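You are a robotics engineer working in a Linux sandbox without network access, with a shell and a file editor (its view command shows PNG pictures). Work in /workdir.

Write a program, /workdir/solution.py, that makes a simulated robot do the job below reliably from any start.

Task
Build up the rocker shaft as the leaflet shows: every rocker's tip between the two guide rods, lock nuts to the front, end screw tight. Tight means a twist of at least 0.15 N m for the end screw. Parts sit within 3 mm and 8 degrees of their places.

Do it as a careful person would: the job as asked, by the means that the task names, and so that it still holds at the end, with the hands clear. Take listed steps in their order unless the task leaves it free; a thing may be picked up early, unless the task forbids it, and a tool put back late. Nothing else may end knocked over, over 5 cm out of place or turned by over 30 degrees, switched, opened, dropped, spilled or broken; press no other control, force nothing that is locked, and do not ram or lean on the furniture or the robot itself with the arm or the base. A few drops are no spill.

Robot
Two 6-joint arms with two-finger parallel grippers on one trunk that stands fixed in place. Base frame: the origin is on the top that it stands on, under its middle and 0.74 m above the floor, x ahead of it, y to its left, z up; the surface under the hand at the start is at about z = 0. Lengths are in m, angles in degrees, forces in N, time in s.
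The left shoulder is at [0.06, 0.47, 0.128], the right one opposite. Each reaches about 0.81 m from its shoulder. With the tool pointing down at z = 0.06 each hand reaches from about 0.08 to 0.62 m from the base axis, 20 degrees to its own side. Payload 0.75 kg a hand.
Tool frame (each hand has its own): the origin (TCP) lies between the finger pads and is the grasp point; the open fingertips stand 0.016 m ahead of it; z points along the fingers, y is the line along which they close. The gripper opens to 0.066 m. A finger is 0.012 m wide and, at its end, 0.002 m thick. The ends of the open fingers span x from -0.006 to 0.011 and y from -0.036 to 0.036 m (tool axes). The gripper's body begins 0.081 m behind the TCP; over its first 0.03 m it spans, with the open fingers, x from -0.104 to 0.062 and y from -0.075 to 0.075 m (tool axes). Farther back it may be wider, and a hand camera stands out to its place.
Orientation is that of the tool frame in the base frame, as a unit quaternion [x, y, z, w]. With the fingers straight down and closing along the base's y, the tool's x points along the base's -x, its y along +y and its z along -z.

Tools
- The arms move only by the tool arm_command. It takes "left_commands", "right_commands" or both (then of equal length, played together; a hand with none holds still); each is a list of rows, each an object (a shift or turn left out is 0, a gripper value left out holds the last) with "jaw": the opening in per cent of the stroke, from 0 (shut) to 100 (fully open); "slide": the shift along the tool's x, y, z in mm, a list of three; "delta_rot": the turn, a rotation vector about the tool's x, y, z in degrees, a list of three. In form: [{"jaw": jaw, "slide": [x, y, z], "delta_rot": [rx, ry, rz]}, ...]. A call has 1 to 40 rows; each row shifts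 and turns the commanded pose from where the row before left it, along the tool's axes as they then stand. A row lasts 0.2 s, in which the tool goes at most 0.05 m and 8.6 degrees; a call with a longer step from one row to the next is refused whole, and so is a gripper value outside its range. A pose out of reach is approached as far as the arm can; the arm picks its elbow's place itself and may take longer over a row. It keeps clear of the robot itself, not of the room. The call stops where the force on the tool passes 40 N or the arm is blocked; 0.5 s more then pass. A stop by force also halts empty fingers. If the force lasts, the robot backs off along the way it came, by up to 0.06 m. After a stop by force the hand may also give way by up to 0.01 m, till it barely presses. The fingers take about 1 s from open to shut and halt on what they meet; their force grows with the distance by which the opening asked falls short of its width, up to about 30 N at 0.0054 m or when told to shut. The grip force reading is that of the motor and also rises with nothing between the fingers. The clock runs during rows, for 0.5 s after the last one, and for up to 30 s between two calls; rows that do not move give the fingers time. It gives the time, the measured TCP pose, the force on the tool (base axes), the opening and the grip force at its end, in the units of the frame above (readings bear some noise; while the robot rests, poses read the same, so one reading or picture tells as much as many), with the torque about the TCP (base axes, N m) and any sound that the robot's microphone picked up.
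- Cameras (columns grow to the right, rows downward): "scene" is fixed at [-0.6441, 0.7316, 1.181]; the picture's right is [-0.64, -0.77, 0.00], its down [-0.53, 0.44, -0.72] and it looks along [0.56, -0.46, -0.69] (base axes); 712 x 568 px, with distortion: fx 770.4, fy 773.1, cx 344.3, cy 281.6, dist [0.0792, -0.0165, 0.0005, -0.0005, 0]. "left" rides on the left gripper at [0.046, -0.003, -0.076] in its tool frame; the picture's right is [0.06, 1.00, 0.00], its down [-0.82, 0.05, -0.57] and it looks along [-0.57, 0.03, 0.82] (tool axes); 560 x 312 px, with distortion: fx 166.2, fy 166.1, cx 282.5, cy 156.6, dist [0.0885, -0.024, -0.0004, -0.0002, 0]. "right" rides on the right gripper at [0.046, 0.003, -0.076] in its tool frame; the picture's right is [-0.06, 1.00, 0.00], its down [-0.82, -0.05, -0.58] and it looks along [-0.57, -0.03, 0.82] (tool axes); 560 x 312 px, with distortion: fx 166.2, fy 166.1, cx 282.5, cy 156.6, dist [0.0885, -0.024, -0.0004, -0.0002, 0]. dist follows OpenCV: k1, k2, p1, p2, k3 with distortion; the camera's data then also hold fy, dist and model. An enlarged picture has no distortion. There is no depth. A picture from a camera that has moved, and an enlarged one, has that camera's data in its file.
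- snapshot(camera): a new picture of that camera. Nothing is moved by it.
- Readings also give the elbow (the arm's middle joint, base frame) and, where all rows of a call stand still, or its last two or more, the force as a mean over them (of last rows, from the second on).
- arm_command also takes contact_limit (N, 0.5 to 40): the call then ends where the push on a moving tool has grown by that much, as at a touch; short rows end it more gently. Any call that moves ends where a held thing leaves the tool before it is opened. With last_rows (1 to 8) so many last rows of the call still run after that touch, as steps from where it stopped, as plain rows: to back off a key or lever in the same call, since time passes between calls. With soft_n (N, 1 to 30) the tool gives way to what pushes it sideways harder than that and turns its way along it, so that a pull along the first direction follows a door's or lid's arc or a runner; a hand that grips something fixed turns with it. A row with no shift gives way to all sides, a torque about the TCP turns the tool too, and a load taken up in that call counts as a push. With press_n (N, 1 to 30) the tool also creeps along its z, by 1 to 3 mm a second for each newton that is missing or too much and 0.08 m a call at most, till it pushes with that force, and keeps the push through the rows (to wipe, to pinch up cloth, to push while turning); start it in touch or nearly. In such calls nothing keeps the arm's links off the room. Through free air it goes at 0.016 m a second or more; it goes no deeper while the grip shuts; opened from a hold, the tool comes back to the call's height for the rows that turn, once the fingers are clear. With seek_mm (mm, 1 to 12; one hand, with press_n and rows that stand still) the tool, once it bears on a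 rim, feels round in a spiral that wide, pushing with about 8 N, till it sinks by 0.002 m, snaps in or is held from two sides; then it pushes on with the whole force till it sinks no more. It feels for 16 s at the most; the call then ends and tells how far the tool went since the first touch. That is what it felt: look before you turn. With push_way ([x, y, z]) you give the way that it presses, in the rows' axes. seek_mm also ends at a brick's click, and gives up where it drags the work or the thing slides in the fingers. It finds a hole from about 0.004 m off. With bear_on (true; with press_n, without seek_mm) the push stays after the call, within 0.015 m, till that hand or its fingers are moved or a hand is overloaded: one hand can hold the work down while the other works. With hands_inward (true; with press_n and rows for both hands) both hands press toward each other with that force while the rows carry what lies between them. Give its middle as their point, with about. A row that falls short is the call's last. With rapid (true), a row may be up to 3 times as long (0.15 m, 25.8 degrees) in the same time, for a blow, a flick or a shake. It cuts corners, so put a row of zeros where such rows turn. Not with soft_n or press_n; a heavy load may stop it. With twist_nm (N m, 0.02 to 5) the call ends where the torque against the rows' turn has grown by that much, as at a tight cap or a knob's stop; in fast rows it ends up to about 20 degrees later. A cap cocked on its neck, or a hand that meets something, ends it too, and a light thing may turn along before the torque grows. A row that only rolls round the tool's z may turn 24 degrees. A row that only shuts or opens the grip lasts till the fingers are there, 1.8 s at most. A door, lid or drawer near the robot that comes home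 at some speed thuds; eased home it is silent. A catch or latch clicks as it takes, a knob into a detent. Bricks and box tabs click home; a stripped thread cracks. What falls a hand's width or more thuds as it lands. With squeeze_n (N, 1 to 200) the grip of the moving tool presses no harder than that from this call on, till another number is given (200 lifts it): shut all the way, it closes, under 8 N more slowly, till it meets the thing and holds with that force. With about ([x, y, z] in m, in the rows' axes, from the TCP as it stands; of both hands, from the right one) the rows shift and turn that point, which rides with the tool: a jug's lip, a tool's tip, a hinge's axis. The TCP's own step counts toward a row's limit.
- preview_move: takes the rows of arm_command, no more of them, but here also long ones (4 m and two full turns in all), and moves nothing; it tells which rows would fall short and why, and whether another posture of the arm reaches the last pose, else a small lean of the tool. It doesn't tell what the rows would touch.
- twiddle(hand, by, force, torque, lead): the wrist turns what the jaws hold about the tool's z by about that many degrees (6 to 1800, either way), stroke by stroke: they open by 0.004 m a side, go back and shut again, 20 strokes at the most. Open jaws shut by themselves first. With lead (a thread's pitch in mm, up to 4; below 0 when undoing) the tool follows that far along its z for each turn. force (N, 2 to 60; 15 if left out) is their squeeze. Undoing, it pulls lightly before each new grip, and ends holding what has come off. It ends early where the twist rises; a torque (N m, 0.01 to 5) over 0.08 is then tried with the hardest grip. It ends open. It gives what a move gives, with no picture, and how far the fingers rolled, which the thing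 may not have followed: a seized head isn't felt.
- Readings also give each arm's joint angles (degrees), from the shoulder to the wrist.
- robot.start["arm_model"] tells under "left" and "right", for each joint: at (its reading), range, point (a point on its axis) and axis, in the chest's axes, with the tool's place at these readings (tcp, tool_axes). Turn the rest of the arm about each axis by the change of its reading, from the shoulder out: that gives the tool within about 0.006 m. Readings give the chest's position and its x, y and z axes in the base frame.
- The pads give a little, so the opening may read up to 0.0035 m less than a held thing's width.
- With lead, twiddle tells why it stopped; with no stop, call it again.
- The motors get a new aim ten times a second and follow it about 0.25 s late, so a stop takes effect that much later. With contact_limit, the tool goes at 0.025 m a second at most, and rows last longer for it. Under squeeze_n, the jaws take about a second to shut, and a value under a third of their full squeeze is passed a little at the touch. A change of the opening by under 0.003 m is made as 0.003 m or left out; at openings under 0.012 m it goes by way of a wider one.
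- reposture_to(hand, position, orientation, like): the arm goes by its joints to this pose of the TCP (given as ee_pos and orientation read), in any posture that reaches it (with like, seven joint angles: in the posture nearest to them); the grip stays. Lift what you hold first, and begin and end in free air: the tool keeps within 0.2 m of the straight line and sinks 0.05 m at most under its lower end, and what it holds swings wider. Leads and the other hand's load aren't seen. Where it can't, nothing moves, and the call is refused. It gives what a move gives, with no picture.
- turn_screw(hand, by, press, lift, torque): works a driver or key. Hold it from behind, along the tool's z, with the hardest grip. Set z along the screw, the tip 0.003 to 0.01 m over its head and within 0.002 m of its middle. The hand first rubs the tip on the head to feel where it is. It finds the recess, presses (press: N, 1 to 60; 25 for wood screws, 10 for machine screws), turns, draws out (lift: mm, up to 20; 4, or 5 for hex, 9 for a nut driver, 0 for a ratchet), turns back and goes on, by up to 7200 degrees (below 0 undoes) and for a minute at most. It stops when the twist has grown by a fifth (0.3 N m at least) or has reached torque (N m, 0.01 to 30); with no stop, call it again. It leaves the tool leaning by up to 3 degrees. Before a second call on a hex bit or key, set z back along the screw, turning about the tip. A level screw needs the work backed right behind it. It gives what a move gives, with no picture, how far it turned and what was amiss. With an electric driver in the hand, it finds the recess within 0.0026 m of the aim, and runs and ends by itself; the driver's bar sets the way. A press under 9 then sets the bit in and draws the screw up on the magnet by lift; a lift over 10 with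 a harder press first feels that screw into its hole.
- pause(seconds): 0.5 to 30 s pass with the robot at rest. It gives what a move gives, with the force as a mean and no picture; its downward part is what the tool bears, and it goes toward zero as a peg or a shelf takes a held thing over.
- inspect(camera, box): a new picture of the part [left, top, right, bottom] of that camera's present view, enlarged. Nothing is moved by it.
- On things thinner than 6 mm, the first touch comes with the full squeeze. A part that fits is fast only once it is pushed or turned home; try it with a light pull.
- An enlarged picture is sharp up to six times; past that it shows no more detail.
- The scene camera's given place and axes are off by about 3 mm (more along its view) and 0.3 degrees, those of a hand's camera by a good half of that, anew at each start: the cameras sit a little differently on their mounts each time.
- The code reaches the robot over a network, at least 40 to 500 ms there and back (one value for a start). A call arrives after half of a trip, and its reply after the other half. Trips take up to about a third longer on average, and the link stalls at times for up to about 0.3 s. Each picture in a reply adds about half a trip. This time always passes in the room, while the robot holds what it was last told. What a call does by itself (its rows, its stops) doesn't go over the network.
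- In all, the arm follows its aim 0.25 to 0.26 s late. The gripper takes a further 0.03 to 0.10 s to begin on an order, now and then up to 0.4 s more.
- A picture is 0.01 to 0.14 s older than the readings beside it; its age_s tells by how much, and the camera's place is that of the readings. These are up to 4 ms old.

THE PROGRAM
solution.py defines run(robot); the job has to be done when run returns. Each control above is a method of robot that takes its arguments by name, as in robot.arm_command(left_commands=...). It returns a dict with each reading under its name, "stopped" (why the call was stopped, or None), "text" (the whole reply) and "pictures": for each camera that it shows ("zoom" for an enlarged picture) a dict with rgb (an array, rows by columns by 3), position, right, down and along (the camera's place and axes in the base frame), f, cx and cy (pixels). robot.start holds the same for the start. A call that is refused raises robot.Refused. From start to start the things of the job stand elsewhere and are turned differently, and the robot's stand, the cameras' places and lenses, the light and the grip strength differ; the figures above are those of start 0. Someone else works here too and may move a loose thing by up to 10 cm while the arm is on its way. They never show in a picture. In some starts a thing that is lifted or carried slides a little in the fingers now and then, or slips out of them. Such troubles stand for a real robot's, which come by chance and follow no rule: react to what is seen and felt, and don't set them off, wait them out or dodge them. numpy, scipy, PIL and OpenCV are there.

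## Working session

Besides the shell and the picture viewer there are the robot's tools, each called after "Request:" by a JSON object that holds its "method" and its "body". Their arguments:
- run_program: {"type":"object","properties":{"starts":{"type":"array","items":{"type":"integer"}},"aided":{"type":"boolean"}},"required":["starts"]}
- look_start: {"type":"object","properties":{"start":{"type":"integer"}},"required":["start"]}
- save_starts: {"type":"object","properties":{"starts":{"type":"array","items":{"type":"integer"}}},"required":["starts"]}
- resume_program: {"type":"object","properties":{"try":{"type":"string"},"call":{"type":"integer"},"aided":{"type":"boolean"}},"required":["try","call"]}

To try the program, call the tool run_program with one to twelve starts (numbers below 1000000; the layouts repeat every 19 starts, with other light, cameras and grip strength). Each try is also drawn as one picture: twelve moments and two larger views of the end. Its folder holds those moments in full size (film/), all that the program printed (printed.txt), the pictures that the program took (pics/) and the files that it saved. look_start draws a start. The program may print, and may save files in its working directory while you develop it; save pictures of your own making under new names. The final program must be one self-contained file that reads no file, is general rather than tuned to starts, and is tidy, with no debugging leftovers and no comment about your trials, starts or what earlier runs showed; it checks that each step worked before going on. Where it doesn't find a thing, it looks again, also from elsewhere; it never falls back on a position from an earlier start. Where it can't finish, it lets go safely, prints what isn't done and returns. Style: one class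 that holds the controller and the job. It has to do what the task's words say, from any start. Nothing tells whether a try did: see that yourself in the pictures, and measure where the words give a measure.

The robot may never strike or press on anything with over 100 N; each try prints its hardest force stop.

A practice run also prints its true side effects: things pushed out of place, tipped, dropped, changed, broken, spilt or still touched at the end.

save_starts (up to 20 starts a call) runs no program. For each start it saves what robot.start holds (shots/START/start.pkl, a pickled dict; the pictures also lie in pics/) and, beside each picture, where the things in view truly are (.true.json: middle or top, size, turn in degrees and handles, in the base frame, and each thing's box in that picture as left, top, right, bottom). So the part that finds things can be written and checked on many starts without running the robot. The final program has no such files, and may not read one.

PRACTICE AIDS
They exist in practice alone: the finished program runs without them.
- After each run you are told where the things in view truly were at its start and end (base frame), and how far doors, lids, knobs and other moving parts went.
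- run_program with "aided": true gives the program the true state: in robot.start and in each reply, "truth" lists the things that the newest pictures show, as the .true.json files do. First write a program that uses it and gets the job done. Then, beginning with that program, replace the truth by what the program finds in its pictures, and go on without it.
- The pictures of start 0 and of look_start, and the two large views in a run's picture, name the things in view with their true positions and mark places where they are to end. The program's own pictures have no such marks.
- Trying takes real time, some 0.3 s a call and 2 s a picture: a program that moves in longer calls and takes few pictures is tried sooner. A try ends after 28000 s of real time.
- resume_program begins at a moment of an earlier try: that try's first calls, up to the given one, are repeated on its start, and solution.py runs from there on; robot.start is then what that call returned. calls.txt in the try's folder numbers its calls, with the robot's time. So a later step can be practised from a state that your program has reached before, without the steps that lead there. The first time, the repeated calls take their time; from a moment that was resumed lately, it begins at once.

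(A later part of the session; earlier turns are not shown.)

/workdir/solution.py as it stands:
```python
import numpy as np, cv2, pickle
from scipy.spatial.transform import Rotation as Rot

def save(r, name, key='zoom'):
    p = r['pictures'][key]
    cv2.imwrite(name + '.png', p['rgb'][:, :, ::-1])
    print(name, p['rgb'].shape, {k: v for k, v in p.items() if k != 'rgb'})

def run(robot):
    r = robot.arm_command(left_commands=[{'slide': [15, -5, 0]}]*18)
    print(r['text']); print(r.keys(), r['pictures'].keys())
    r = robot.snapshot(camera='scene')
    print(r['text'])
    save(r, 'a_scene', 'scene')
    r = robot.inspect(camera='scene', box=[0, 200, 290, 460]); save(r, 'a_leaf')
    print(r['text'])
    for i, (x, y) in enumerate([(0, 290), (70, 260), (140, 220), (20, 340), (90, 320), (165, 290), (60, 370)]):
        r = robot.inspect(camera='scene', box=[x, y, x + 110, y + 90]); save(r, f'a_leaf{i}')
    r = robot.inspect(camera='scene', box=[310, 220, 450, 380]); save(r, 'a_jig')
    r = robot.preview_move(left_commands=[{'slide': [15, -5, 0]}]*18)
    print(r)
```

View /workdir/v/a.png

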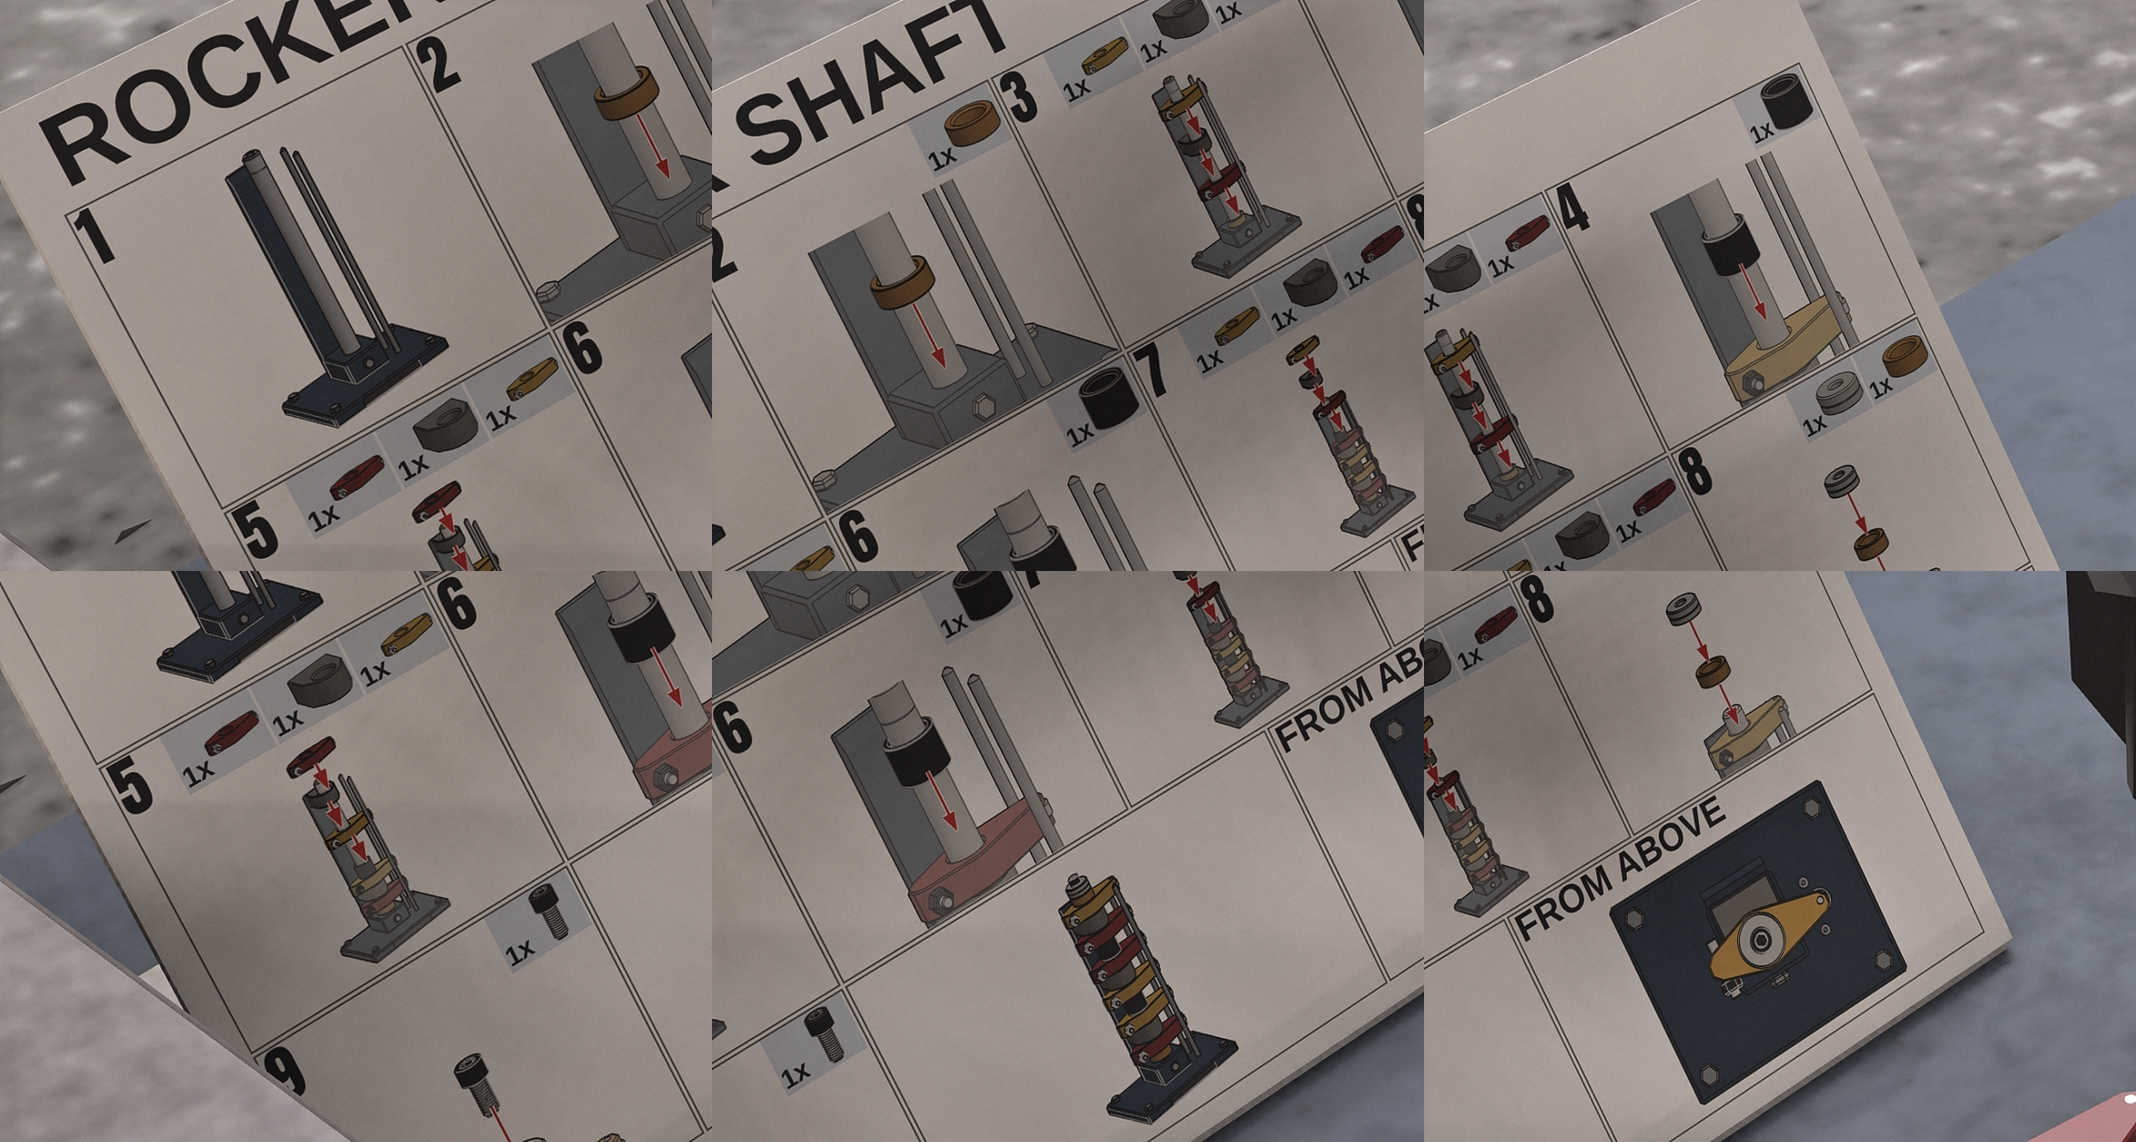

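View /workdir/v/b.png

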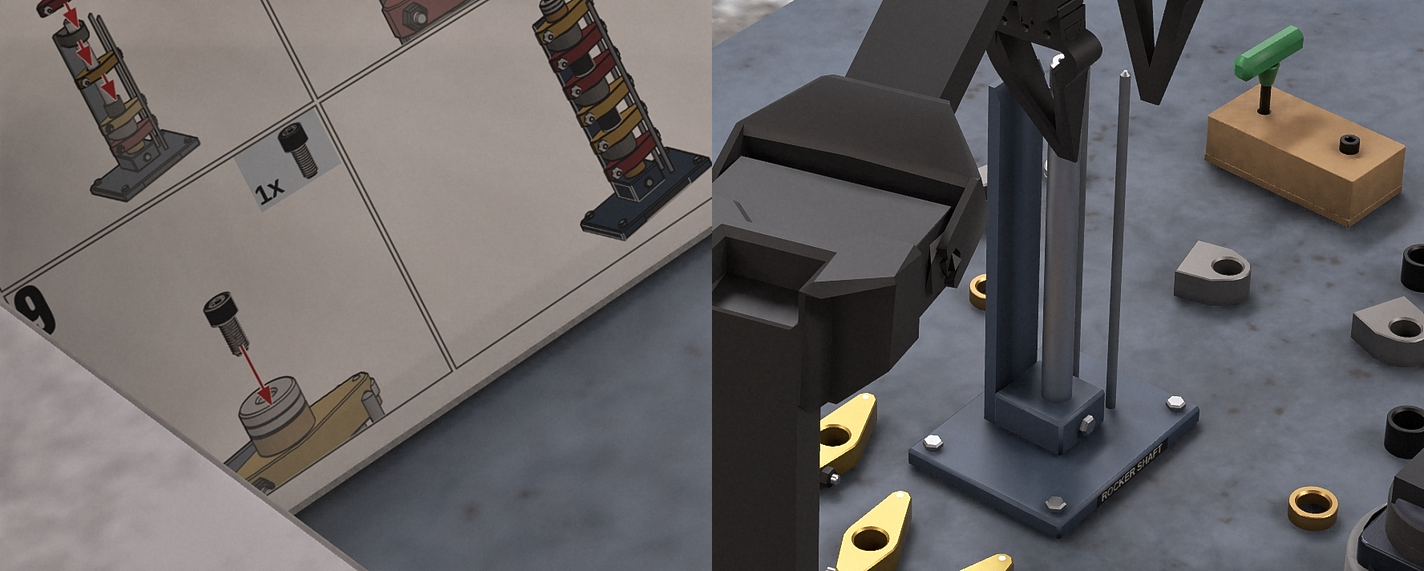

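```bash
cd /workdir
python3 - <<'EOF'
import json,numpy as np,cv2
W=420
col={'thrust collar':(0,140,220),'exhaust rocker':(60,60,220),'shaft pedestal':(150,150,150),'intake rocker':(0,220,220),'spacer sleeve':(0,0,0),'shaft end cap':(255,200,200),'end screw':(255,0,255),'hex key':(0,180,0),'screw block':(100,150,200),'leaflet':(200,0,0)}
ims=[]
orders=set()
for i in range(19):
    im=np.full((330,W,3),255,np.uint8)
    P=lambda x,y:(int(W/2-y*400),int(260-x*400))
    for s in(0.47,-0.47): cv2.circle(im,P(0.06,s),30,(0,0,0),1)
    cv2.circle(im,P(0,0),18,(0,0,0),1)
    for c in ['scene','left','right']:
        t=json.load(open(f'shots/{i}/pics/000_{c}.true.json'))['things']
        if c=='scene': orders.add(' '.join(x['name'].split()[0][:2]+x['name'].split()[1][:1] if ' ' in x['name'] else 'lf' for x in t))
        for x in t:
            a=np.radians(x['yaw']);u=np.array([np.cos(a),np.sin(a)]);v=np.array([-u[1],u[0]]);c0=np.array(x['centre'][:2]);s=x['size']
            pts=[P(*(c0+u*s[0]/2*p+v*s[1]/2*q)) for p,q in[(1,1),(1,-1),(-1,-1),(-1,1)]]
            if x['name'] in('leaflet','screw block'): cv2.polylines(im,[np.array(pts)],True,col[x['name']])
            else: cv2.fillPoly(im,[np.array(pts)],col[x['name']])
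    cv2.putText(im,str(i),(5,20),0,0.7,(0,0,0)); cv2.rectangle(im,(0,0),(W-1,329),(200,200,200))
    ims.append(im)
ims.append(ims[0]*0)
cv2.imwrite('v/a.png',np.vstack([np.hstack(ims[k:k+5]) for k in range(0,20,5)]))
for o in orders: print(o)
EOF
```

```text
thc exr shp inr sps inr shp exr sps exr shp inr thc she ens lf
thc exr shp inr sps inr shp exr sps exr shp inr she ens hek scb
thc exr shp inr sps inr shp exr sps exr shp inr thc she hek lf
thc exr shp inr sps inr shp exr sps exr shp inr thc she ens hek
thc exr shp inr inr shp exr sps exr shp inr thc she ens hek scb
thc shp inr sps inr shp exr sps exr shp inr thc she ens hek scb
```

View /workdir/v/a.png

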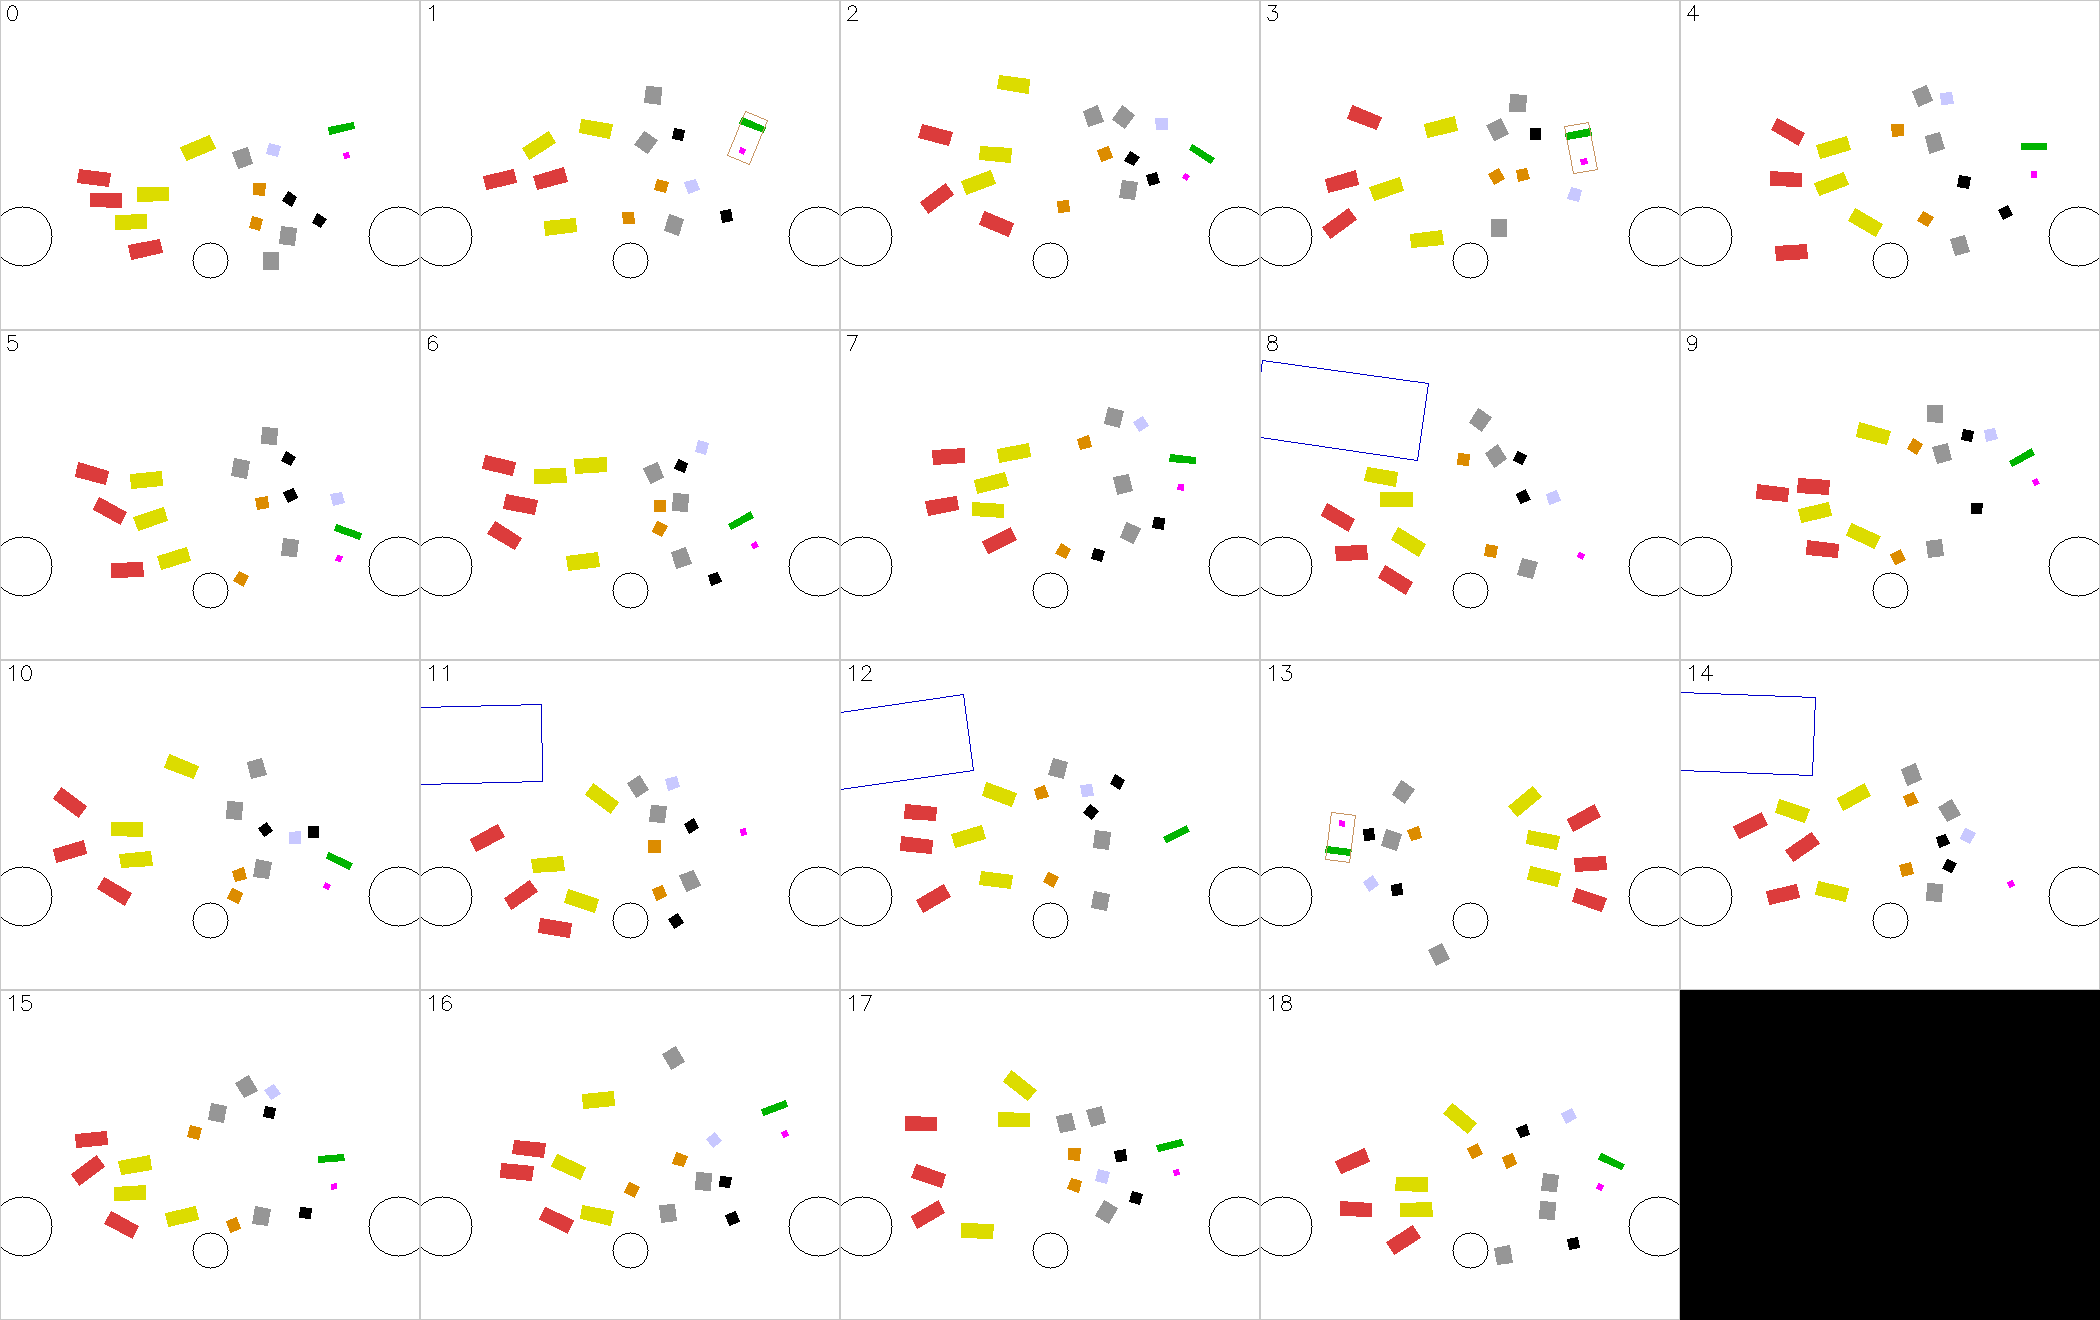

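```bash
cd /workdir; mkdir -p dev; cat > dev/geo.py <<'EOF'
import numpy as np, cv2, json, pickle
np.set_printoptions(suppress=True, linewidth=200, precision=4)
def load(i): return pickle.load(open(f'/workdir/shots/{i}/start.pkl','rb'))
def KRt(p):
    K=np.array([[p['f'],0,p['cx']],[0,p.get('fy',p['f']),p['cy']],[0,0,1.]])
    R=np.array([p['right'],p['down'],p['along']],float); u,s,vt=np.linalg.svd(R); R=u@vt
    return K,R,np.array(p['position'],float),np.array(p.get('dist',np.zeros(5)),float)
def ray(p,uv):
    K,R,c,d=KRt(p)
    n=cv2.undistortPoints(np.array(uv,float).reshape(-1,1,2),K,d).reshape(-1,2)
    v=np.c_[n,np.ones(len(n))]@R
    return c,v/np.linalg.norm(v,axis=1)[:,None]
def onz(p,uv,z):
    c,v=ray(p,uv); return c+v*((z-c[2])/v[:,2])[:,None]
def proj(p,X):
    K,R,c,d=KRt(p)
    return cv2.projectPoints((np.array(X,float).reshape(-1,3)-c)@R.T,np.zeros(3),np.zeros(3),K,d)[0].reshape(-1,2)
def tri(obs):
    A=np.zeros((3,3));b=np.zeros(3)
    for p,uv in obs:
        c,v=ray(p,uv);v=v[0];M=np.eye(3)-np.outer(v,v);A+=M;b+=M@c
    return np.linalg.solve(A,b)
EOF
python3 - <<'EOF'
import sys; sys.path.insert(0,'dev')
from geo import *
S={i:load(i)['pictures']['scene'] for i in range(19)}
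print('head',tri([(S[0],(517,97)),(S[1],(170,115)),(S[8],(972-712,200)),(S[12],(1520-1424,740-568))]))
print('knee',tri([(S[0],(532,184)),(S[1],(146,232)),(S[8],(955-712,272)),(S[12],(1505-1424,820-568))]))
print('top',tri([(S[0],(552,72)),(S[1],(97,90)),(S[8],(932-712,180)),(S[12],(1480-1424,722-568))]))
print('foot',tri([(S[0],(424,355)),(S[1],(305,405)),(S[8],(1047-712,375)),(S[12],(1657-1424,950-568))]))
print(onz(S[0],[(335,335),(361,358),(404,331)],0.015))
z=json.load(open('runs/003_start7/pics/011_zoom.json'))
B=onz(z,[(933-712,441),(1055-712,503),(1176-712,402)],0.015);print(B,np.linalg.norm(np.diff(B,axis=0),axis=1))
c=(B[0]+B[2])/2
for h in (0.04,0.2,0.25,0.26,0.27): print(h,proj(z,[c[0],c[1],h])+[712,0])
EOF
```

```text
head [-0.114   0.0053  0.6643]
knee [-0.1612  0.0043  0.5572]
top [-0.1583  0.0079  0.716 ]
foot [0.0015 0.0075 0.0741]
[[ 0.1871  0.0722  0.015 ]
 [ 0.1067  0.0709  0.015 ]
 [ 0.1058 -0.044   0.015 ]]
[[ 0.3114  0.0576  0.015 ]
 [ 0.2229  0.0584  0.015 ]
 [ 0.2231 -0.0608  0.015 ]] [0.0885 0.1192]
0.04 [[1056.6643  387.0197]]
0.2 [[1063.4987  152.6498]]
0.25 [[1065.802    73.6627]]
0.26 [[1066.273    57.5099]]
0.27 [[1066.7476   41.2354]]
```

```bash
cd /workdir; cat > dev/lib.py <<'EOF'
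import numpy as np, cv2, pickle, time
from scipy.spatial.transform import Rotation as Rot
np.set_printoptions(suppress=True, linewidth=200, precision=4)

def down(yaw=0., tilt=0., side=0.):
    """yaw 0: camera toward the robot; the hand's forward direction (-x tool) is at angle yaw; tilt leans the fingers forward"""
    return (Rot.from_euler('z', yaw, degrees=True) * Rot.from_euler('x', side, degrees=True) * Rot.from_euler('y', 180 - tilt, degrees=True)).as_matrix()

class Dev:
    def __init__(s, robot):
        s.robot = robot; s.r = robot.start; s.log = []; s.n = 0
        s.cmd = {h: s.pose(h) for h in ('left', 'right')}
    def pose(s, h):
        return np.array(s.r[h + '_ee_pos']), Rot.from_quat(s.r[h + '_orientation']).as_matrix()
    def rows(s, a, b, step=0.03, ang=6., jaw=None):
        (p, R), (q, S) = a, b
        w = Rot.from_matrix(R.T @ S).as_rotvec()
        n = max(1, int(np.ceil(max(np.linalg.norm(q - p) / step, np.degrees(np.linalg.norm(w)) / ang))))
        out = []
        for i in range(n):
            Ri = R @ Rot.from_rotvec(w * i / n).as_matrix()
            row = {'slide': (Ri.T @ (q - p) / n * 1000).tolist(), 'delta_rot': np.degrees(w / n).tolist()}
            if jaw is not None: row['jaw'] = jaw
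            out.append(row)
        return out
    def show(s, h, tag=''):
        p, R = s.pose(h); c, C = s.cmd[h]
        extra = [l for l in s.r['text'].split('\n') if not l.startswith(('left_', 'right_', 'chest', 'time_s', 'left joints allow', 'right joints allow'))]
        print(f"{tag} t={s.r['time_s']} {h} p={p} err_mm={np.round((p-c)*1000,1)} err_deg={np.round(np.degrees(Rot.from_matrix(R@C.T).as_rotvec()),1)} F={s.r[h+'_ft_force']} w={s.r[h+'_gripper_width']} g={s.r[h+'_gripper_force']} q={s.r[h+'_joint angles']}", s.r['stopped'] or '', ' | '.join(extra))
    def go(s, h, p, R=None, step=0.03, ang=6., jaw=None, hold=0, quiet=False, **kw):
        R = s.cmd[h][1] if R is None else R
        p = np.array(p, float)
        rows = s.rows(s.cmd[h], (p, R), step, ang, jaw) + [{}] * hold
        for k in range(0, len(rows), 40):
            s.r = s.robot.arm_command(**{h + '_commands': rows[k:k + 40]}, **kw)
        s.cmd[h] = (p, R)
        if not quiet: s.show(h, 'go')
        return s.r
    def rel(s, h, d, **kw):
        return s.go(h, s.cmd[h][0] + np.array(d), **kw)
    def jaw(s, h, j, **kw):
        s.r = s.robot.arm_command(**{h + '_commands': [{'jaw': j}]}, **kw); s.show(h, 'jaw')
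    def pic(s, cam, name, box=None):
        r = s.robot.snapshot(camera=cam) if box is None else s.robot.inspect(camera=cam, box=[int(b) for b in box])
        p = r['pictures'][cam if box is None else 'zoom']
        cv2.imwrite(name + '.png', p['rgb'][:, :, ::-1])
        pickle.dump({'cam': {k: v for k, v in p.items() if k != 'rgb'}, 'r': {k: v for k, v in s.r.items() if k != 'pictures'}, 'truth': r.get('truth')}, open(name + '.pkl', 'wb'))
        return p
    def look(s, h, X, name, half=47):
        """zoom on a point, by the read pose"""
        p0 = s.robot.start['pictures'][h]
        R0 = Rot.from_quat(s.robot.start[h + '_orientation']).as_matrix(); t0 = np.array(s.robot.start[h + '_ee_pos'])
        p, R = s.pose(h)
        if h != 'scene':
            X = R0 @ (R.T @ (np.array(X) - p)) + t0
        v = np.array([p0['right'], p0['down'], p0['along']]) @ (X - p0['position'])
        uv = cv2.projectPoints(v[None], np.zeros(3), np.zeros(3), np.array([[p0['f'], 0, p0['cx']], [0, p0['fy'], p0['cy']], [0, 0, 1]]), p0['dist'])[0].ravel()
        hy = half * 312 / 560
        u = np.clip(uv[0], half, 560 - half); w = np.clip(uv[1], hy, 312 - hy)
        return s.pic(h, name, [u - half, w - hy, u + half, w + hy])
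EOF
cat > dev/p1.py <<'EOF'
def run(robot):
    d = Dev(robot)
    h = 'left'
    for i in range(3): d.rel(h, [0, 0, 0], hold=2)
    for i in range(4): d.rel(h, [0.001, 0, 0], hold=1)
    for i in range(4): d.rel(h, [-0.001, 0, 0], hold=1)
    for i in range(4): d.rel(h, [0, 0.002, 0], hold=1)
    for i in range(4): d.rel(h, [0, -0.002, 0], hold=1)
    for i in range(3): d.rel(h, [0, 0, 0.003], hold=1)
    for i in range(3): d.rel(h, [0, 0, -0.003], hold=1)
    d.go(h, [0.3, 0.2, 0.33], down(-90))
    for yaw in (0, -45, -90, -135, -180):
        for z in (0.01, 0.15, 0.28, 0.33):
            res = []
            for y in (0.2, 0.1, 0.0, -0.05):
                a = d.cmd[h]; b = (np.array([0.35, y, z]), down(yaw))
                rows = d.rows(a, b, 4, 360)
                rows += d.rows(b, (np.array([-0.04, y, z]), down(yaw)), 0.01)
                r = robot.preview_move(left_commands=rows)
                t = r.get('left hand would fall short')
                if t is None: res.append('ok')
                else:
                    k = int(t.split('row ')[1].split(',')[0].split(' ')[0])
                    res.append(f"{0.35-(k-1)*0.01:.2f} {t.split(': ')[1][:26]}")
            print(yaw, z, res)
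EOF
cat dev/lib.py dev/p1.py > solution.py
```

```text
(no output)
```

Request:
{"method": "run_program", "body": {"starts": [7], "aided": true}}

```text
start 7: the program ran to its end; ended at 66 s after 106 calls; force stops 0; side effects: none; picture: runs/004_start7/film.png
truly, at the start (base frame, m): thrust collar middle [0.097, -0.033, 0.005], turned -120.0 degrees; exhaust rocker middle [0.124, 0.127, 0.008], turned -63.0 degrees; shaft pedestal middle [0.143, -0.201, 0.01], turned -114.0 degrees; intake rocker middle [0.2, 0.155, 0.008], turned -93.0 degrees; spacer sleeve middle [0.088, -0.121, 0.01], turned -106.0 degrees; intake rocker middle [0.267, 0.147, 0.008], turned -75.0 degrees; shaft pedestal middle [0.264, -0.183, 0.01], turned -77.0 degrees; exhaust rocker middle [0.211, 0.269, 0.008], turned -80.0 degrees; spacer sleeve middle [0.167, -0.272, 0.01], turned -98.0 degrees; exhaust rocker middle [0.334, 0.253, 0.008], turned -87.0 degrees; shaft pedestal middle [0.431, -0.16, 0.01], turned -104.0 degrees; intake rocker middle [0.342, 0.09, 0.008], turned -79.0 degrees; thrust collar middle [0.368, -0.086, 0.005], turned -73.0 degrees; shaft end cap middle [0.415, -0.227, 0.006], turned -56.0 degrees; end screw middle [0.257, -0.327, 0.031], turned -95.0 degrees; hex key middle [0.327, -0.332, 0.048], turned -95.0 degrees
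truly, at the end (base frame, m): thrust collar middle [0.097, -0.033, 0.005], turned -120.0 degrees; exhaust rocker middle [0.124, 0.127, 0.008], turned -63.0 degrees; shaft pedestal middle [0.143, -0.201, 0.01], turned -114.0 degrees; intake rocker middle [0.2, 0.155, 0.008], turned -93.0 degrees; spacer sleeve middle [0.088, -0.121, 0.01], turned -106.0 degrees; intake rocker middle [0.267, 0.147, 0.008], turned -75.0 degrees; shaft pedestal middle [0.264, -0.183, 0.01], turned -77.0 degrees; exhaust rocker middle [0.211, 0.269, 0.008], turned -80.0 degrees; spacer sleeve middle [0.167, -0.272, 0.01], turned -98.0 degrees; exhaust rocker middle [0.334, 0.253, 0.008], turned -87.0 degrees; shaft pedestal middle [0.431, -0.16, 0.01], turned -104.0 degrees; intake rocker middle [0.342, 0.09, 0.008], turned -79.0 degrees; thrust collar middle [0.368, -0.086, 0.005], turned -73.0 degrees; shaft end cap middle [0.415, -0.227, 0.006], turned -56.0 degrees; end screw middle [0.257, -0.327, 0.031], turned -95.0 degrees; hex key middle [0.327, -0.332, 0.048], turned -95.0 degrees
 at its end (1 is a', '0.35 joint 5 at its end (1 is a', '0.35 joint 5 at its end (1 is a']
-45 0.01 ['0.12 the arm would meet the rob', '0.14 the arm would meet the rob', '0.16 the arm would meet the rob', '0.17 the arm would meet the rob']
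-45 0.15 ['0.12 the arm would meet the rob', '0.14 the arm would meet the rob', '0.16 the arm would meet the rob', '0.35 the arm is stretched; shor']
-45 0.28 ['0.12 the arm would meet the rob', '0.14 the arm would meet the rob', '0.35 joint 5 at its end (1 is a', '0.35 joint 5 at its end (1 is a']
-45 0.33 ['0.12 the arm would meet the rob', '0.35 joint 5 at its end (1 is a', '0.35 joint 5 at its end (1 is a', '0.35 joint 5 at its end (1 is a']
-90 0.01 ['0.12 the arm would meet the rob', '0.14 the arm would meet the rob', '0.16 the arm would meet the rob', '0.17 the arm would meet the rob']
-90 0.15 ['0.12 the arm would meet the rob', '0.14 the arm would meet the rob', '0.16 the arm would meet the rob', '0.35 the arm is stretched; shor']
-90 0.28 ['0.12 the arm would meet the rob', '0.14 the arm would meet the rob', '0.35 joint 5 at its end (1 is a', '0.35 joint 5 at its end (1 is a']
-90 0.33 ['0.12 the arm would meet the rob', '0.35 joint 5 at its end (1 is a', '0.35 joint 5 at its end (1 is a', '0.35 joint 5 at its end (1 is a']
-135 0.01 ['0.12 the arm would meet the rob', '0.14 the arm would meet the rob', '0.16 the arm would meet the rob', '0.17 the arm would meet the rob']
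-135 0.15 ['0.12 the arm would meet the rob', '0.14 the arm would meet the rob', '0.16 the arm would meet the rob', '0.35 the arm is stretched; shor']
-135 0.28 ['0.12 the arm would meet the rob', '0.14 the arm would meet the rob', '0.35 joint 5 at its end (1 is a', '0.35 joint 5 at its end (1 is a']
-135 0.33 ['0.12 the arm would meet the rob', '0.35 joint 5 at its end (1 is a', '0.35 joint 5 at its end (1 is a', '0.35 joint 5 at its end (1 is a']
-180 0.01 ['0.12 the arm would meet the rob', '0.14 the arm would meet the rob', '0.16 the arm would meet the rob', '0.17 the arm would meet the rob']
-180 0.15 ['0.12 the arm would meet the rob', '0.14 the arm would meet the rob', '0.16 the arm would meet the rob', '0.35 the arm is stretched; shor']
-180 0.28 ['0.12 the arm would meet the rob', '0.14 the arm would meet the rob', '0.35 joint 5 at its end (1 is a', '0.35 joint 5 at its end (1 is a']
-180 0.33 ['0.12 the arm would meet the rob', '0.35 joint 5 at its end (1 is a', '0.35 joint 5 at its end (1 is a', '0.35 joint 5 at its end (1 is a']
```

```bash
cd /workdir; cut -c1-210 runs/004_start7/printed.txt | head -30 | sed 's/ w=0.06[0-9]* g=[-0-9.]*//'
```

```text
go t=1.3 left p=[0.3083 0.1755 0.333 ] err_mm=[-0.3  0.4  0. ] err_deg=[0.1 0.1 0. ] F=[-2.3, 2.7, -2.9] q=[49.9, 10.9, 0.0, 55.2, 0.0, 115.2, 49.6]  
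go t=2.8 left p=[0.3083 0.1755 0.333 ] err_mm=[-0.3  0.4  0. ] err_deg=[0.1 0.1 0. ] F=[-2.5, 1.2, -2.1] q=[49.9, 10.9, 0.0, 55.2, 0.0, 115.2, 49.6]  
go t=4.2 left p=[0.3083 0.1755 0.3331] err_mm=[-0.3  0.4  0.1] err_deg=[0.1 0.1 0. ] F=[-1.9, 2.0, -1.4] q=[49.9, 10.9, 0.0, 55.2, 0.0, 115.2, 49.6]  
go t=5.5 left p=[0.3082 0.1756 0.3331] err_mm=[-1.4  0.5  0.1] err_deg=[0.1 0.1 0. ] F=[-3.6, 5.7, -6.2] q=[49.9, 11.0, 0.0, 55.1, 0.0, 115.2, 49.6]  
go t=6.8 left p=[0.3082 0.1757 0.3335] err_mm=[-2.4  0.6  0.5] err_deg=[0.1 0.1 0. ] F=[-7.7, 8.3, -9.7] q=[49.9, 11.0, 0.0, 55.0, 0.0, 115.3, 49.6]  
go t=8.0 left p=[0.3086 0.1752 0.3331] err_mm=[-3.   0.1  0.1] err_deg=[0.1 0.2 0. ] F=[-8.0, 7.5, -9.0] q=[49.8, 11.1, 0.0, 54.9, 0.0, 115.4, 49.6]  
go t=9.3 left p=[0.3101 0.1749 0.3336] err_mm=[-2.5 -0.2  0.6] err_deg=[0.1 0.1 0. ] F=[-8.8, 8.6, -9.8] q=[49.7, 11.4, 0.0, 54.4, 0.0, 115.6, 49.5]  
go t=10.5 left p=[0.3103 0.1748 0.3337] err_mm=[-1.3 -0.3  0.7] err_deg=[0.  0.1 0. ] F=[-0.5, -0.5, 0.9] q=[49.7, 11.4, 0.0, 54.4, 0.0, 115.5, 49.5]  
go t=11.9 left p=[0.3105 0.1746 0.3335] err_mm=[-0.1 -0.5  0.5] err_deg=[0.  0.1 0. ] F=[4.3, -6.0, 5.3] q=[49.7, 11.4, 0.0, 54.4, 0.0, 115.4, 49.5]  
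go t=13.2 left p=[0.3105 0.1746 0.3334] err_mm=[ 0.9 -0.5  0.4] err_deg=[0.  0.1 0. ] F=[3.9, -5.0, 6.1] q=[49.7, 11.4, 0.0, 54.4, 0.0, 115.4, 49.5]  
go t=14.4 left p=[0.3105 0.1747 0.3333] err_mm=[ 1.9 -0.4  0.3] err_deg=[0.  0.1 0. ] F=[4.8, -5.3, 5.6] q=[49.7, 11.4, 0.0, 54.4, 0.0, 115.4, 49.5]  
go t=15.7 left p=[0.3098 0.175  0.3296] err_mm=[ 1.2 -2.1 -3.4] err_deg=[0.5 0.6 0. ] F=[7.5, -9.6, 7.1] q=[49.7, 11.4, 0.0, 55.3, 0.0, 115.2, 49.5]  
go t=16.9 left p=[0.3095 0.1754 0.3291] err_mm=[ 0.9 -3.7 -3.9] err_deg=[0.5 0.6 0. ] F=[7.0, -9.8, 7.6] q=[49.7, 11.2, 0.0, 55.7, 0.0, 115.0, 49.5]  
go t=18.2 left p=[0.3086 0.1781 0.3295] err_mm=[ 0.  -3.  -3.5] err_deg=[0.3 0.6 0. ] F=[8.1, -11.1, 8.0] q=[49.6, 10.6, 0.0, 56.5, 0.0, 114.7, 49.3]  
go t=19.6 left p=[0.3086 0.1797 0.33  ] err_mm=[ 0.  -3.4 -3. ] err_deg=[0.3 0.5 0. ] F=[8.4, -10.6, 8.1] q=[49.4, 10.3, 0.0, 56.8, 0.0, 114.7, 49.2]  
go t=20.8 left p=[0.3086 0.1799 0.33  ] err_mm=[ 0.  -1.2 -3. ] err_deg=[0.3 0.5 0. ] F=[1.4, -2.6, -0.5] q=[49.4, 10.2, 0.0, 56.8, 0.0, 114.7, 49.2]  
go t=22.1 left p=[0.3085 0.1797 0.3317] err_mm=[-0.1  0.6 -1.3] err_deg=[0.3 0.3 0. ] F=[-5.4, 5.9, -7.1] q=[49.4, 10.2, 0.0, 56.4, 0.0, 114.9, 49.1]  
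go t=23.3 left p=[0.309  0.1794 0.3335] err_mm=[0.4 2.3 0.5] err_deg=[0.  0.1 0. ] F=[-7.5, 8.9, -9.4] q=[49.4, 10.3, 0.0, 55.9, 0.0, 115.0, 49.1]  
go t=24.6 left p=[0.3096 0.1782 0.3339] err_mm=[1.  3.1 0.9] err_deg=[0.1 0.1 0. ] F=[-6.6, 8.6, -7.9] q=[49.5, 10.7, 0.0, 55.3, 0.0, 115.3, 49.3]  
go t=25.8 left p=[0.3093 0.178  0.3364] err_mm=[0.7 2.9 0.4] err_deg=[0.  0.1 0. ] F=[-6.7, 9.1, -10.4] q=[49.5, 11.0, 0.0, 54.4, 0.0, 115.9, 49.3]  
go t=27.1 left p=[0.3093 0.1778 0.3394] err_mm=[0.7 2.7 0.4] err_deg=[0.1 0.1 0. ] F=[-6.4, 9.1, -9.3] q=[49.6, 11.4, 0.0, 53.2, 0.0, 116.7, 49.3]  
go t=28.3 left p=[0.3091 0.1775 0.3429] err_mm=[0.5 2.4 0.9] err_deg=[0.1 0.1 0. ] F=[-6.7, 9.6, -9.8] q=[49.6, 11.8, 0.0, 51.8, 0.0, 117.6, 49.3]  
go t=29.6 left p=[0.3102 0.176  0.3408] err_mm=[1.6 0.9 1.8] err_deg=[-0.1  0.   0. ] F=[3.1, -3.8, 6.9] q=[49.6, 11.8, 0.0, 52.3, 0.0, 116.9, 49.3]  
go t=30.9 left p=[0.3112 0.1752 0.3354] err_mm=[ 2.6  0.1 -0.6] err_deg=[0.1 0.2 0. ] F=[5.7, -5.6, 7.4] q=[49.6, 11.8, 0.0, 53.4, 0.0, 116.2, 49.4]  
go t=32.2 left p=[0.3118 0.1739 0.33  ] err_mm=[ 3.2 -1.2 -3. ] err_deg=[0.3 0.5 0. ] F=[8.7, -7.6, 7.3] q=[49.6, 11.8, 0.0, 54.6, 0.0, 115.3, 49.4]  
go t=36.1 left p=[0.3007 0.1967 0.3271] err_mm=[ 0.7 -3.3 -2.9] err_deg=[0.3 0.3 0.1] F=[7.0, -8.5, 7.2] q=[48.6, 4.8, 0.0, 64.7, 0.0, 111.0, -41.3]  
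0 0.01 ['0.12 the arm would meet the rob', '0.14 the arm would meet the rob', '0.16 the arm would meet the rob', '0.17 the arm would meet the rob']
0 0.15 ['0.12 the arm would meet the rob', '0.14 the arm would meet the rob', '0.16 the arm would meet the rob', '0.35 the arm is stretched; shor']
0 0.28 ['0.12 the arm would meet the rob', '0.14 the arm would meet the rob', '0.35 joint 5 at its end (1 is a', '0.35 joint 5 at its end (1 is a']
0 0.33 ['0.12 the arm would meet the rob', '0.35 joint 5 at its end (1 is a', '0.35 joint 5 at its end (1 is a', '0.35 joint 5 at its end (1 is a']
```

```bash
cd /workdir; cat > dev/p1.py <<'EOF'
def run(robot):
    d = Dev(robot)
    d.go('left', [0.3, 0.2, 0.3], down(-50))
    d.go('right', [0.3, -0.25, 0.3], down(50))
    for h, s in (('left', 1), ('right', -1)):
        for rad, z in ((0.25, 0.05), (0.35, 0.05), (0.35, 0.25)):
            for a in (70, 76, 78, 80, 85, 90, 95, 100, 105, 110, 120):
                p = np.array([0.06 + rad * np.cos(np.radians(a)), s * (0.47 - rad * np.sin(np.radians(a))), z])
                rows = d.rows(d.cmd[h], (p, down(-s * a)), 4, 360)
                r = robot.preview_move(**{h + '_commands': rows})
                print(h, rad, z, a, p, r['text'].replace('hand would fall short: row 1 (row 1: ', '')[:200])
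    print('\n' * 1500)
EOF
cat dev/lib.py dev/p1.py > solution.py
```

```text
(no output)
```

Request:
{"method": "run_program", "body": {"starts": [7]}}

```text
start 7: the program ran to its end; ended at 30 s after 68 calls; force stops 0; side effects: none; picture: runs/005_start7/film.png
truly, at the start (base frame, m): thrust collar middle [0.097, -0.033, 0.005], turned -120.0 degrees; exhaust rocker middle [0.124, 0.127, 0.008], turned -63.0 degrees; shaft pedestal middle [0.143, -0.201, 0.01], turned -114.0 degrees; intake rocker middle [0.2, 0.155, 0.008], turned -93.0 degrees; spacer sleeve middle [0.088, -0.121, 0.01], turned -106.0 degrees; intake rocker middle [0.267, 0.147, 0.008], turned -75.0 degrees; shaft pedestal middle [0.264, -0.183, 0.01], turned -77.0 degrees; exhaust rocker middle [0.211, 0.269, 0.008], turned -80.0 degrees; spacer sleeve middle [0.167, -0.272, 0.01], turned -98.0 degrees; exhaust rocker middle [0.334, 0.253, 0.008], turned -87.0 degrees; shaft pedestal middle [0.431, -0.16, 0.01], turned -104.0 degrees; intake rocker middle [0.342, 0.09, 0.008], turned -79.0 degrees; thrust collar middle [0.368, -0.086, 0.005], turned -73.0 degrees; shaft end cap middle [0.415, -0.227, 0.006], turned -56.0 degrees; end screw middle [0.257, -0.327, 0.031], turned -95.0 degrees; hex key middle [0.327, -0.332, 0.048], turned -95.0 degrees
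truly, at the end (base frame, m): thrust collar middle [0.097, -0.033, 0.005], turned -120.0 degrees; exhaust rocker middle [0.124, 0.127, 0.008], turned -63.0 degrees; shaft pedestal middle [0.143, -0.201, 0.01], turned -114.0 degrees; intake rocker middle [0.2, 0.155, 0.008], turned -93.0 degrees; spacer sleeve middle [0.088, -0.121, 0.01], turned -106.0 degrees; intake rocker middle [0.267, 0.147, 0.008], turned -75.0 degrees; shaft pedestal middle [0.264, -0.183, 0.01], turned -77.0 degrees; exhaust rocker middle [0.211, 0.269, 0.008], turned -80.0 degrees; spacer sleeve middle [0.167, -0.272, 0.01], turned -98.0 degrees; exhaust rocker middle [0.334, 0.253, 0.008], turned -87.0 degrees; shaft pedestal middle [0.431, -0.16, 0.01], turned -104.0 degrees; intake rocker middle [0.342, 0.09, 0.008], turned -79.0 degrees; thrust collar middle [0.368, -0.086, 0.005], turned -73.0 degrees; shaft end cap middle [0.415, -0.227, 0.006], turned -56.0 degrees; end screw middle [0.257, -0.327, 0.031], turned -95.0 degrees; hex key middle [0.327, -0.332, 0.048], turned -95.0 degrees
grees; no clear posture reaches the last pose from here; it does with the tool turned by [0.0, 30.0, 0.0] degrees about the base 
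right 0.35 0.25 95 [ 0.0295 -0.1213  0.25  ] right the arm would meet the robot's body; short by 0.117 m and 17.0 degrees; no clear posture reaches the last pose from here)
right 0.35 0.25 100 [-0.0008 -0.1253  0.25  ] right the arm would meet the robot's body; short by 0.145 m and 22.0 degrees; no clear posture reaches the last pose from here)
right 0.35 0.25 105 [-0.0306 -0.1319  0.25  ] right the arm would meet the robot's body; short by 0.172 m and 27.0 degrees; no clear posture reaches the last pose from here)
right 0.35 0.25 110 [-0.0597 -0.1411  0.25  ] right the arm would meet the robot's body; short by 0.197 m and 31.0 degrees; no clear posture reaches the last pose from here)
right 0.35 0.25 120 [-0.115  -0.1669  0.25  ] right the arm would meet the robot's body; short by 0.244 m and 40.0 degrees; no clear posture reaches the last pose from here)
```

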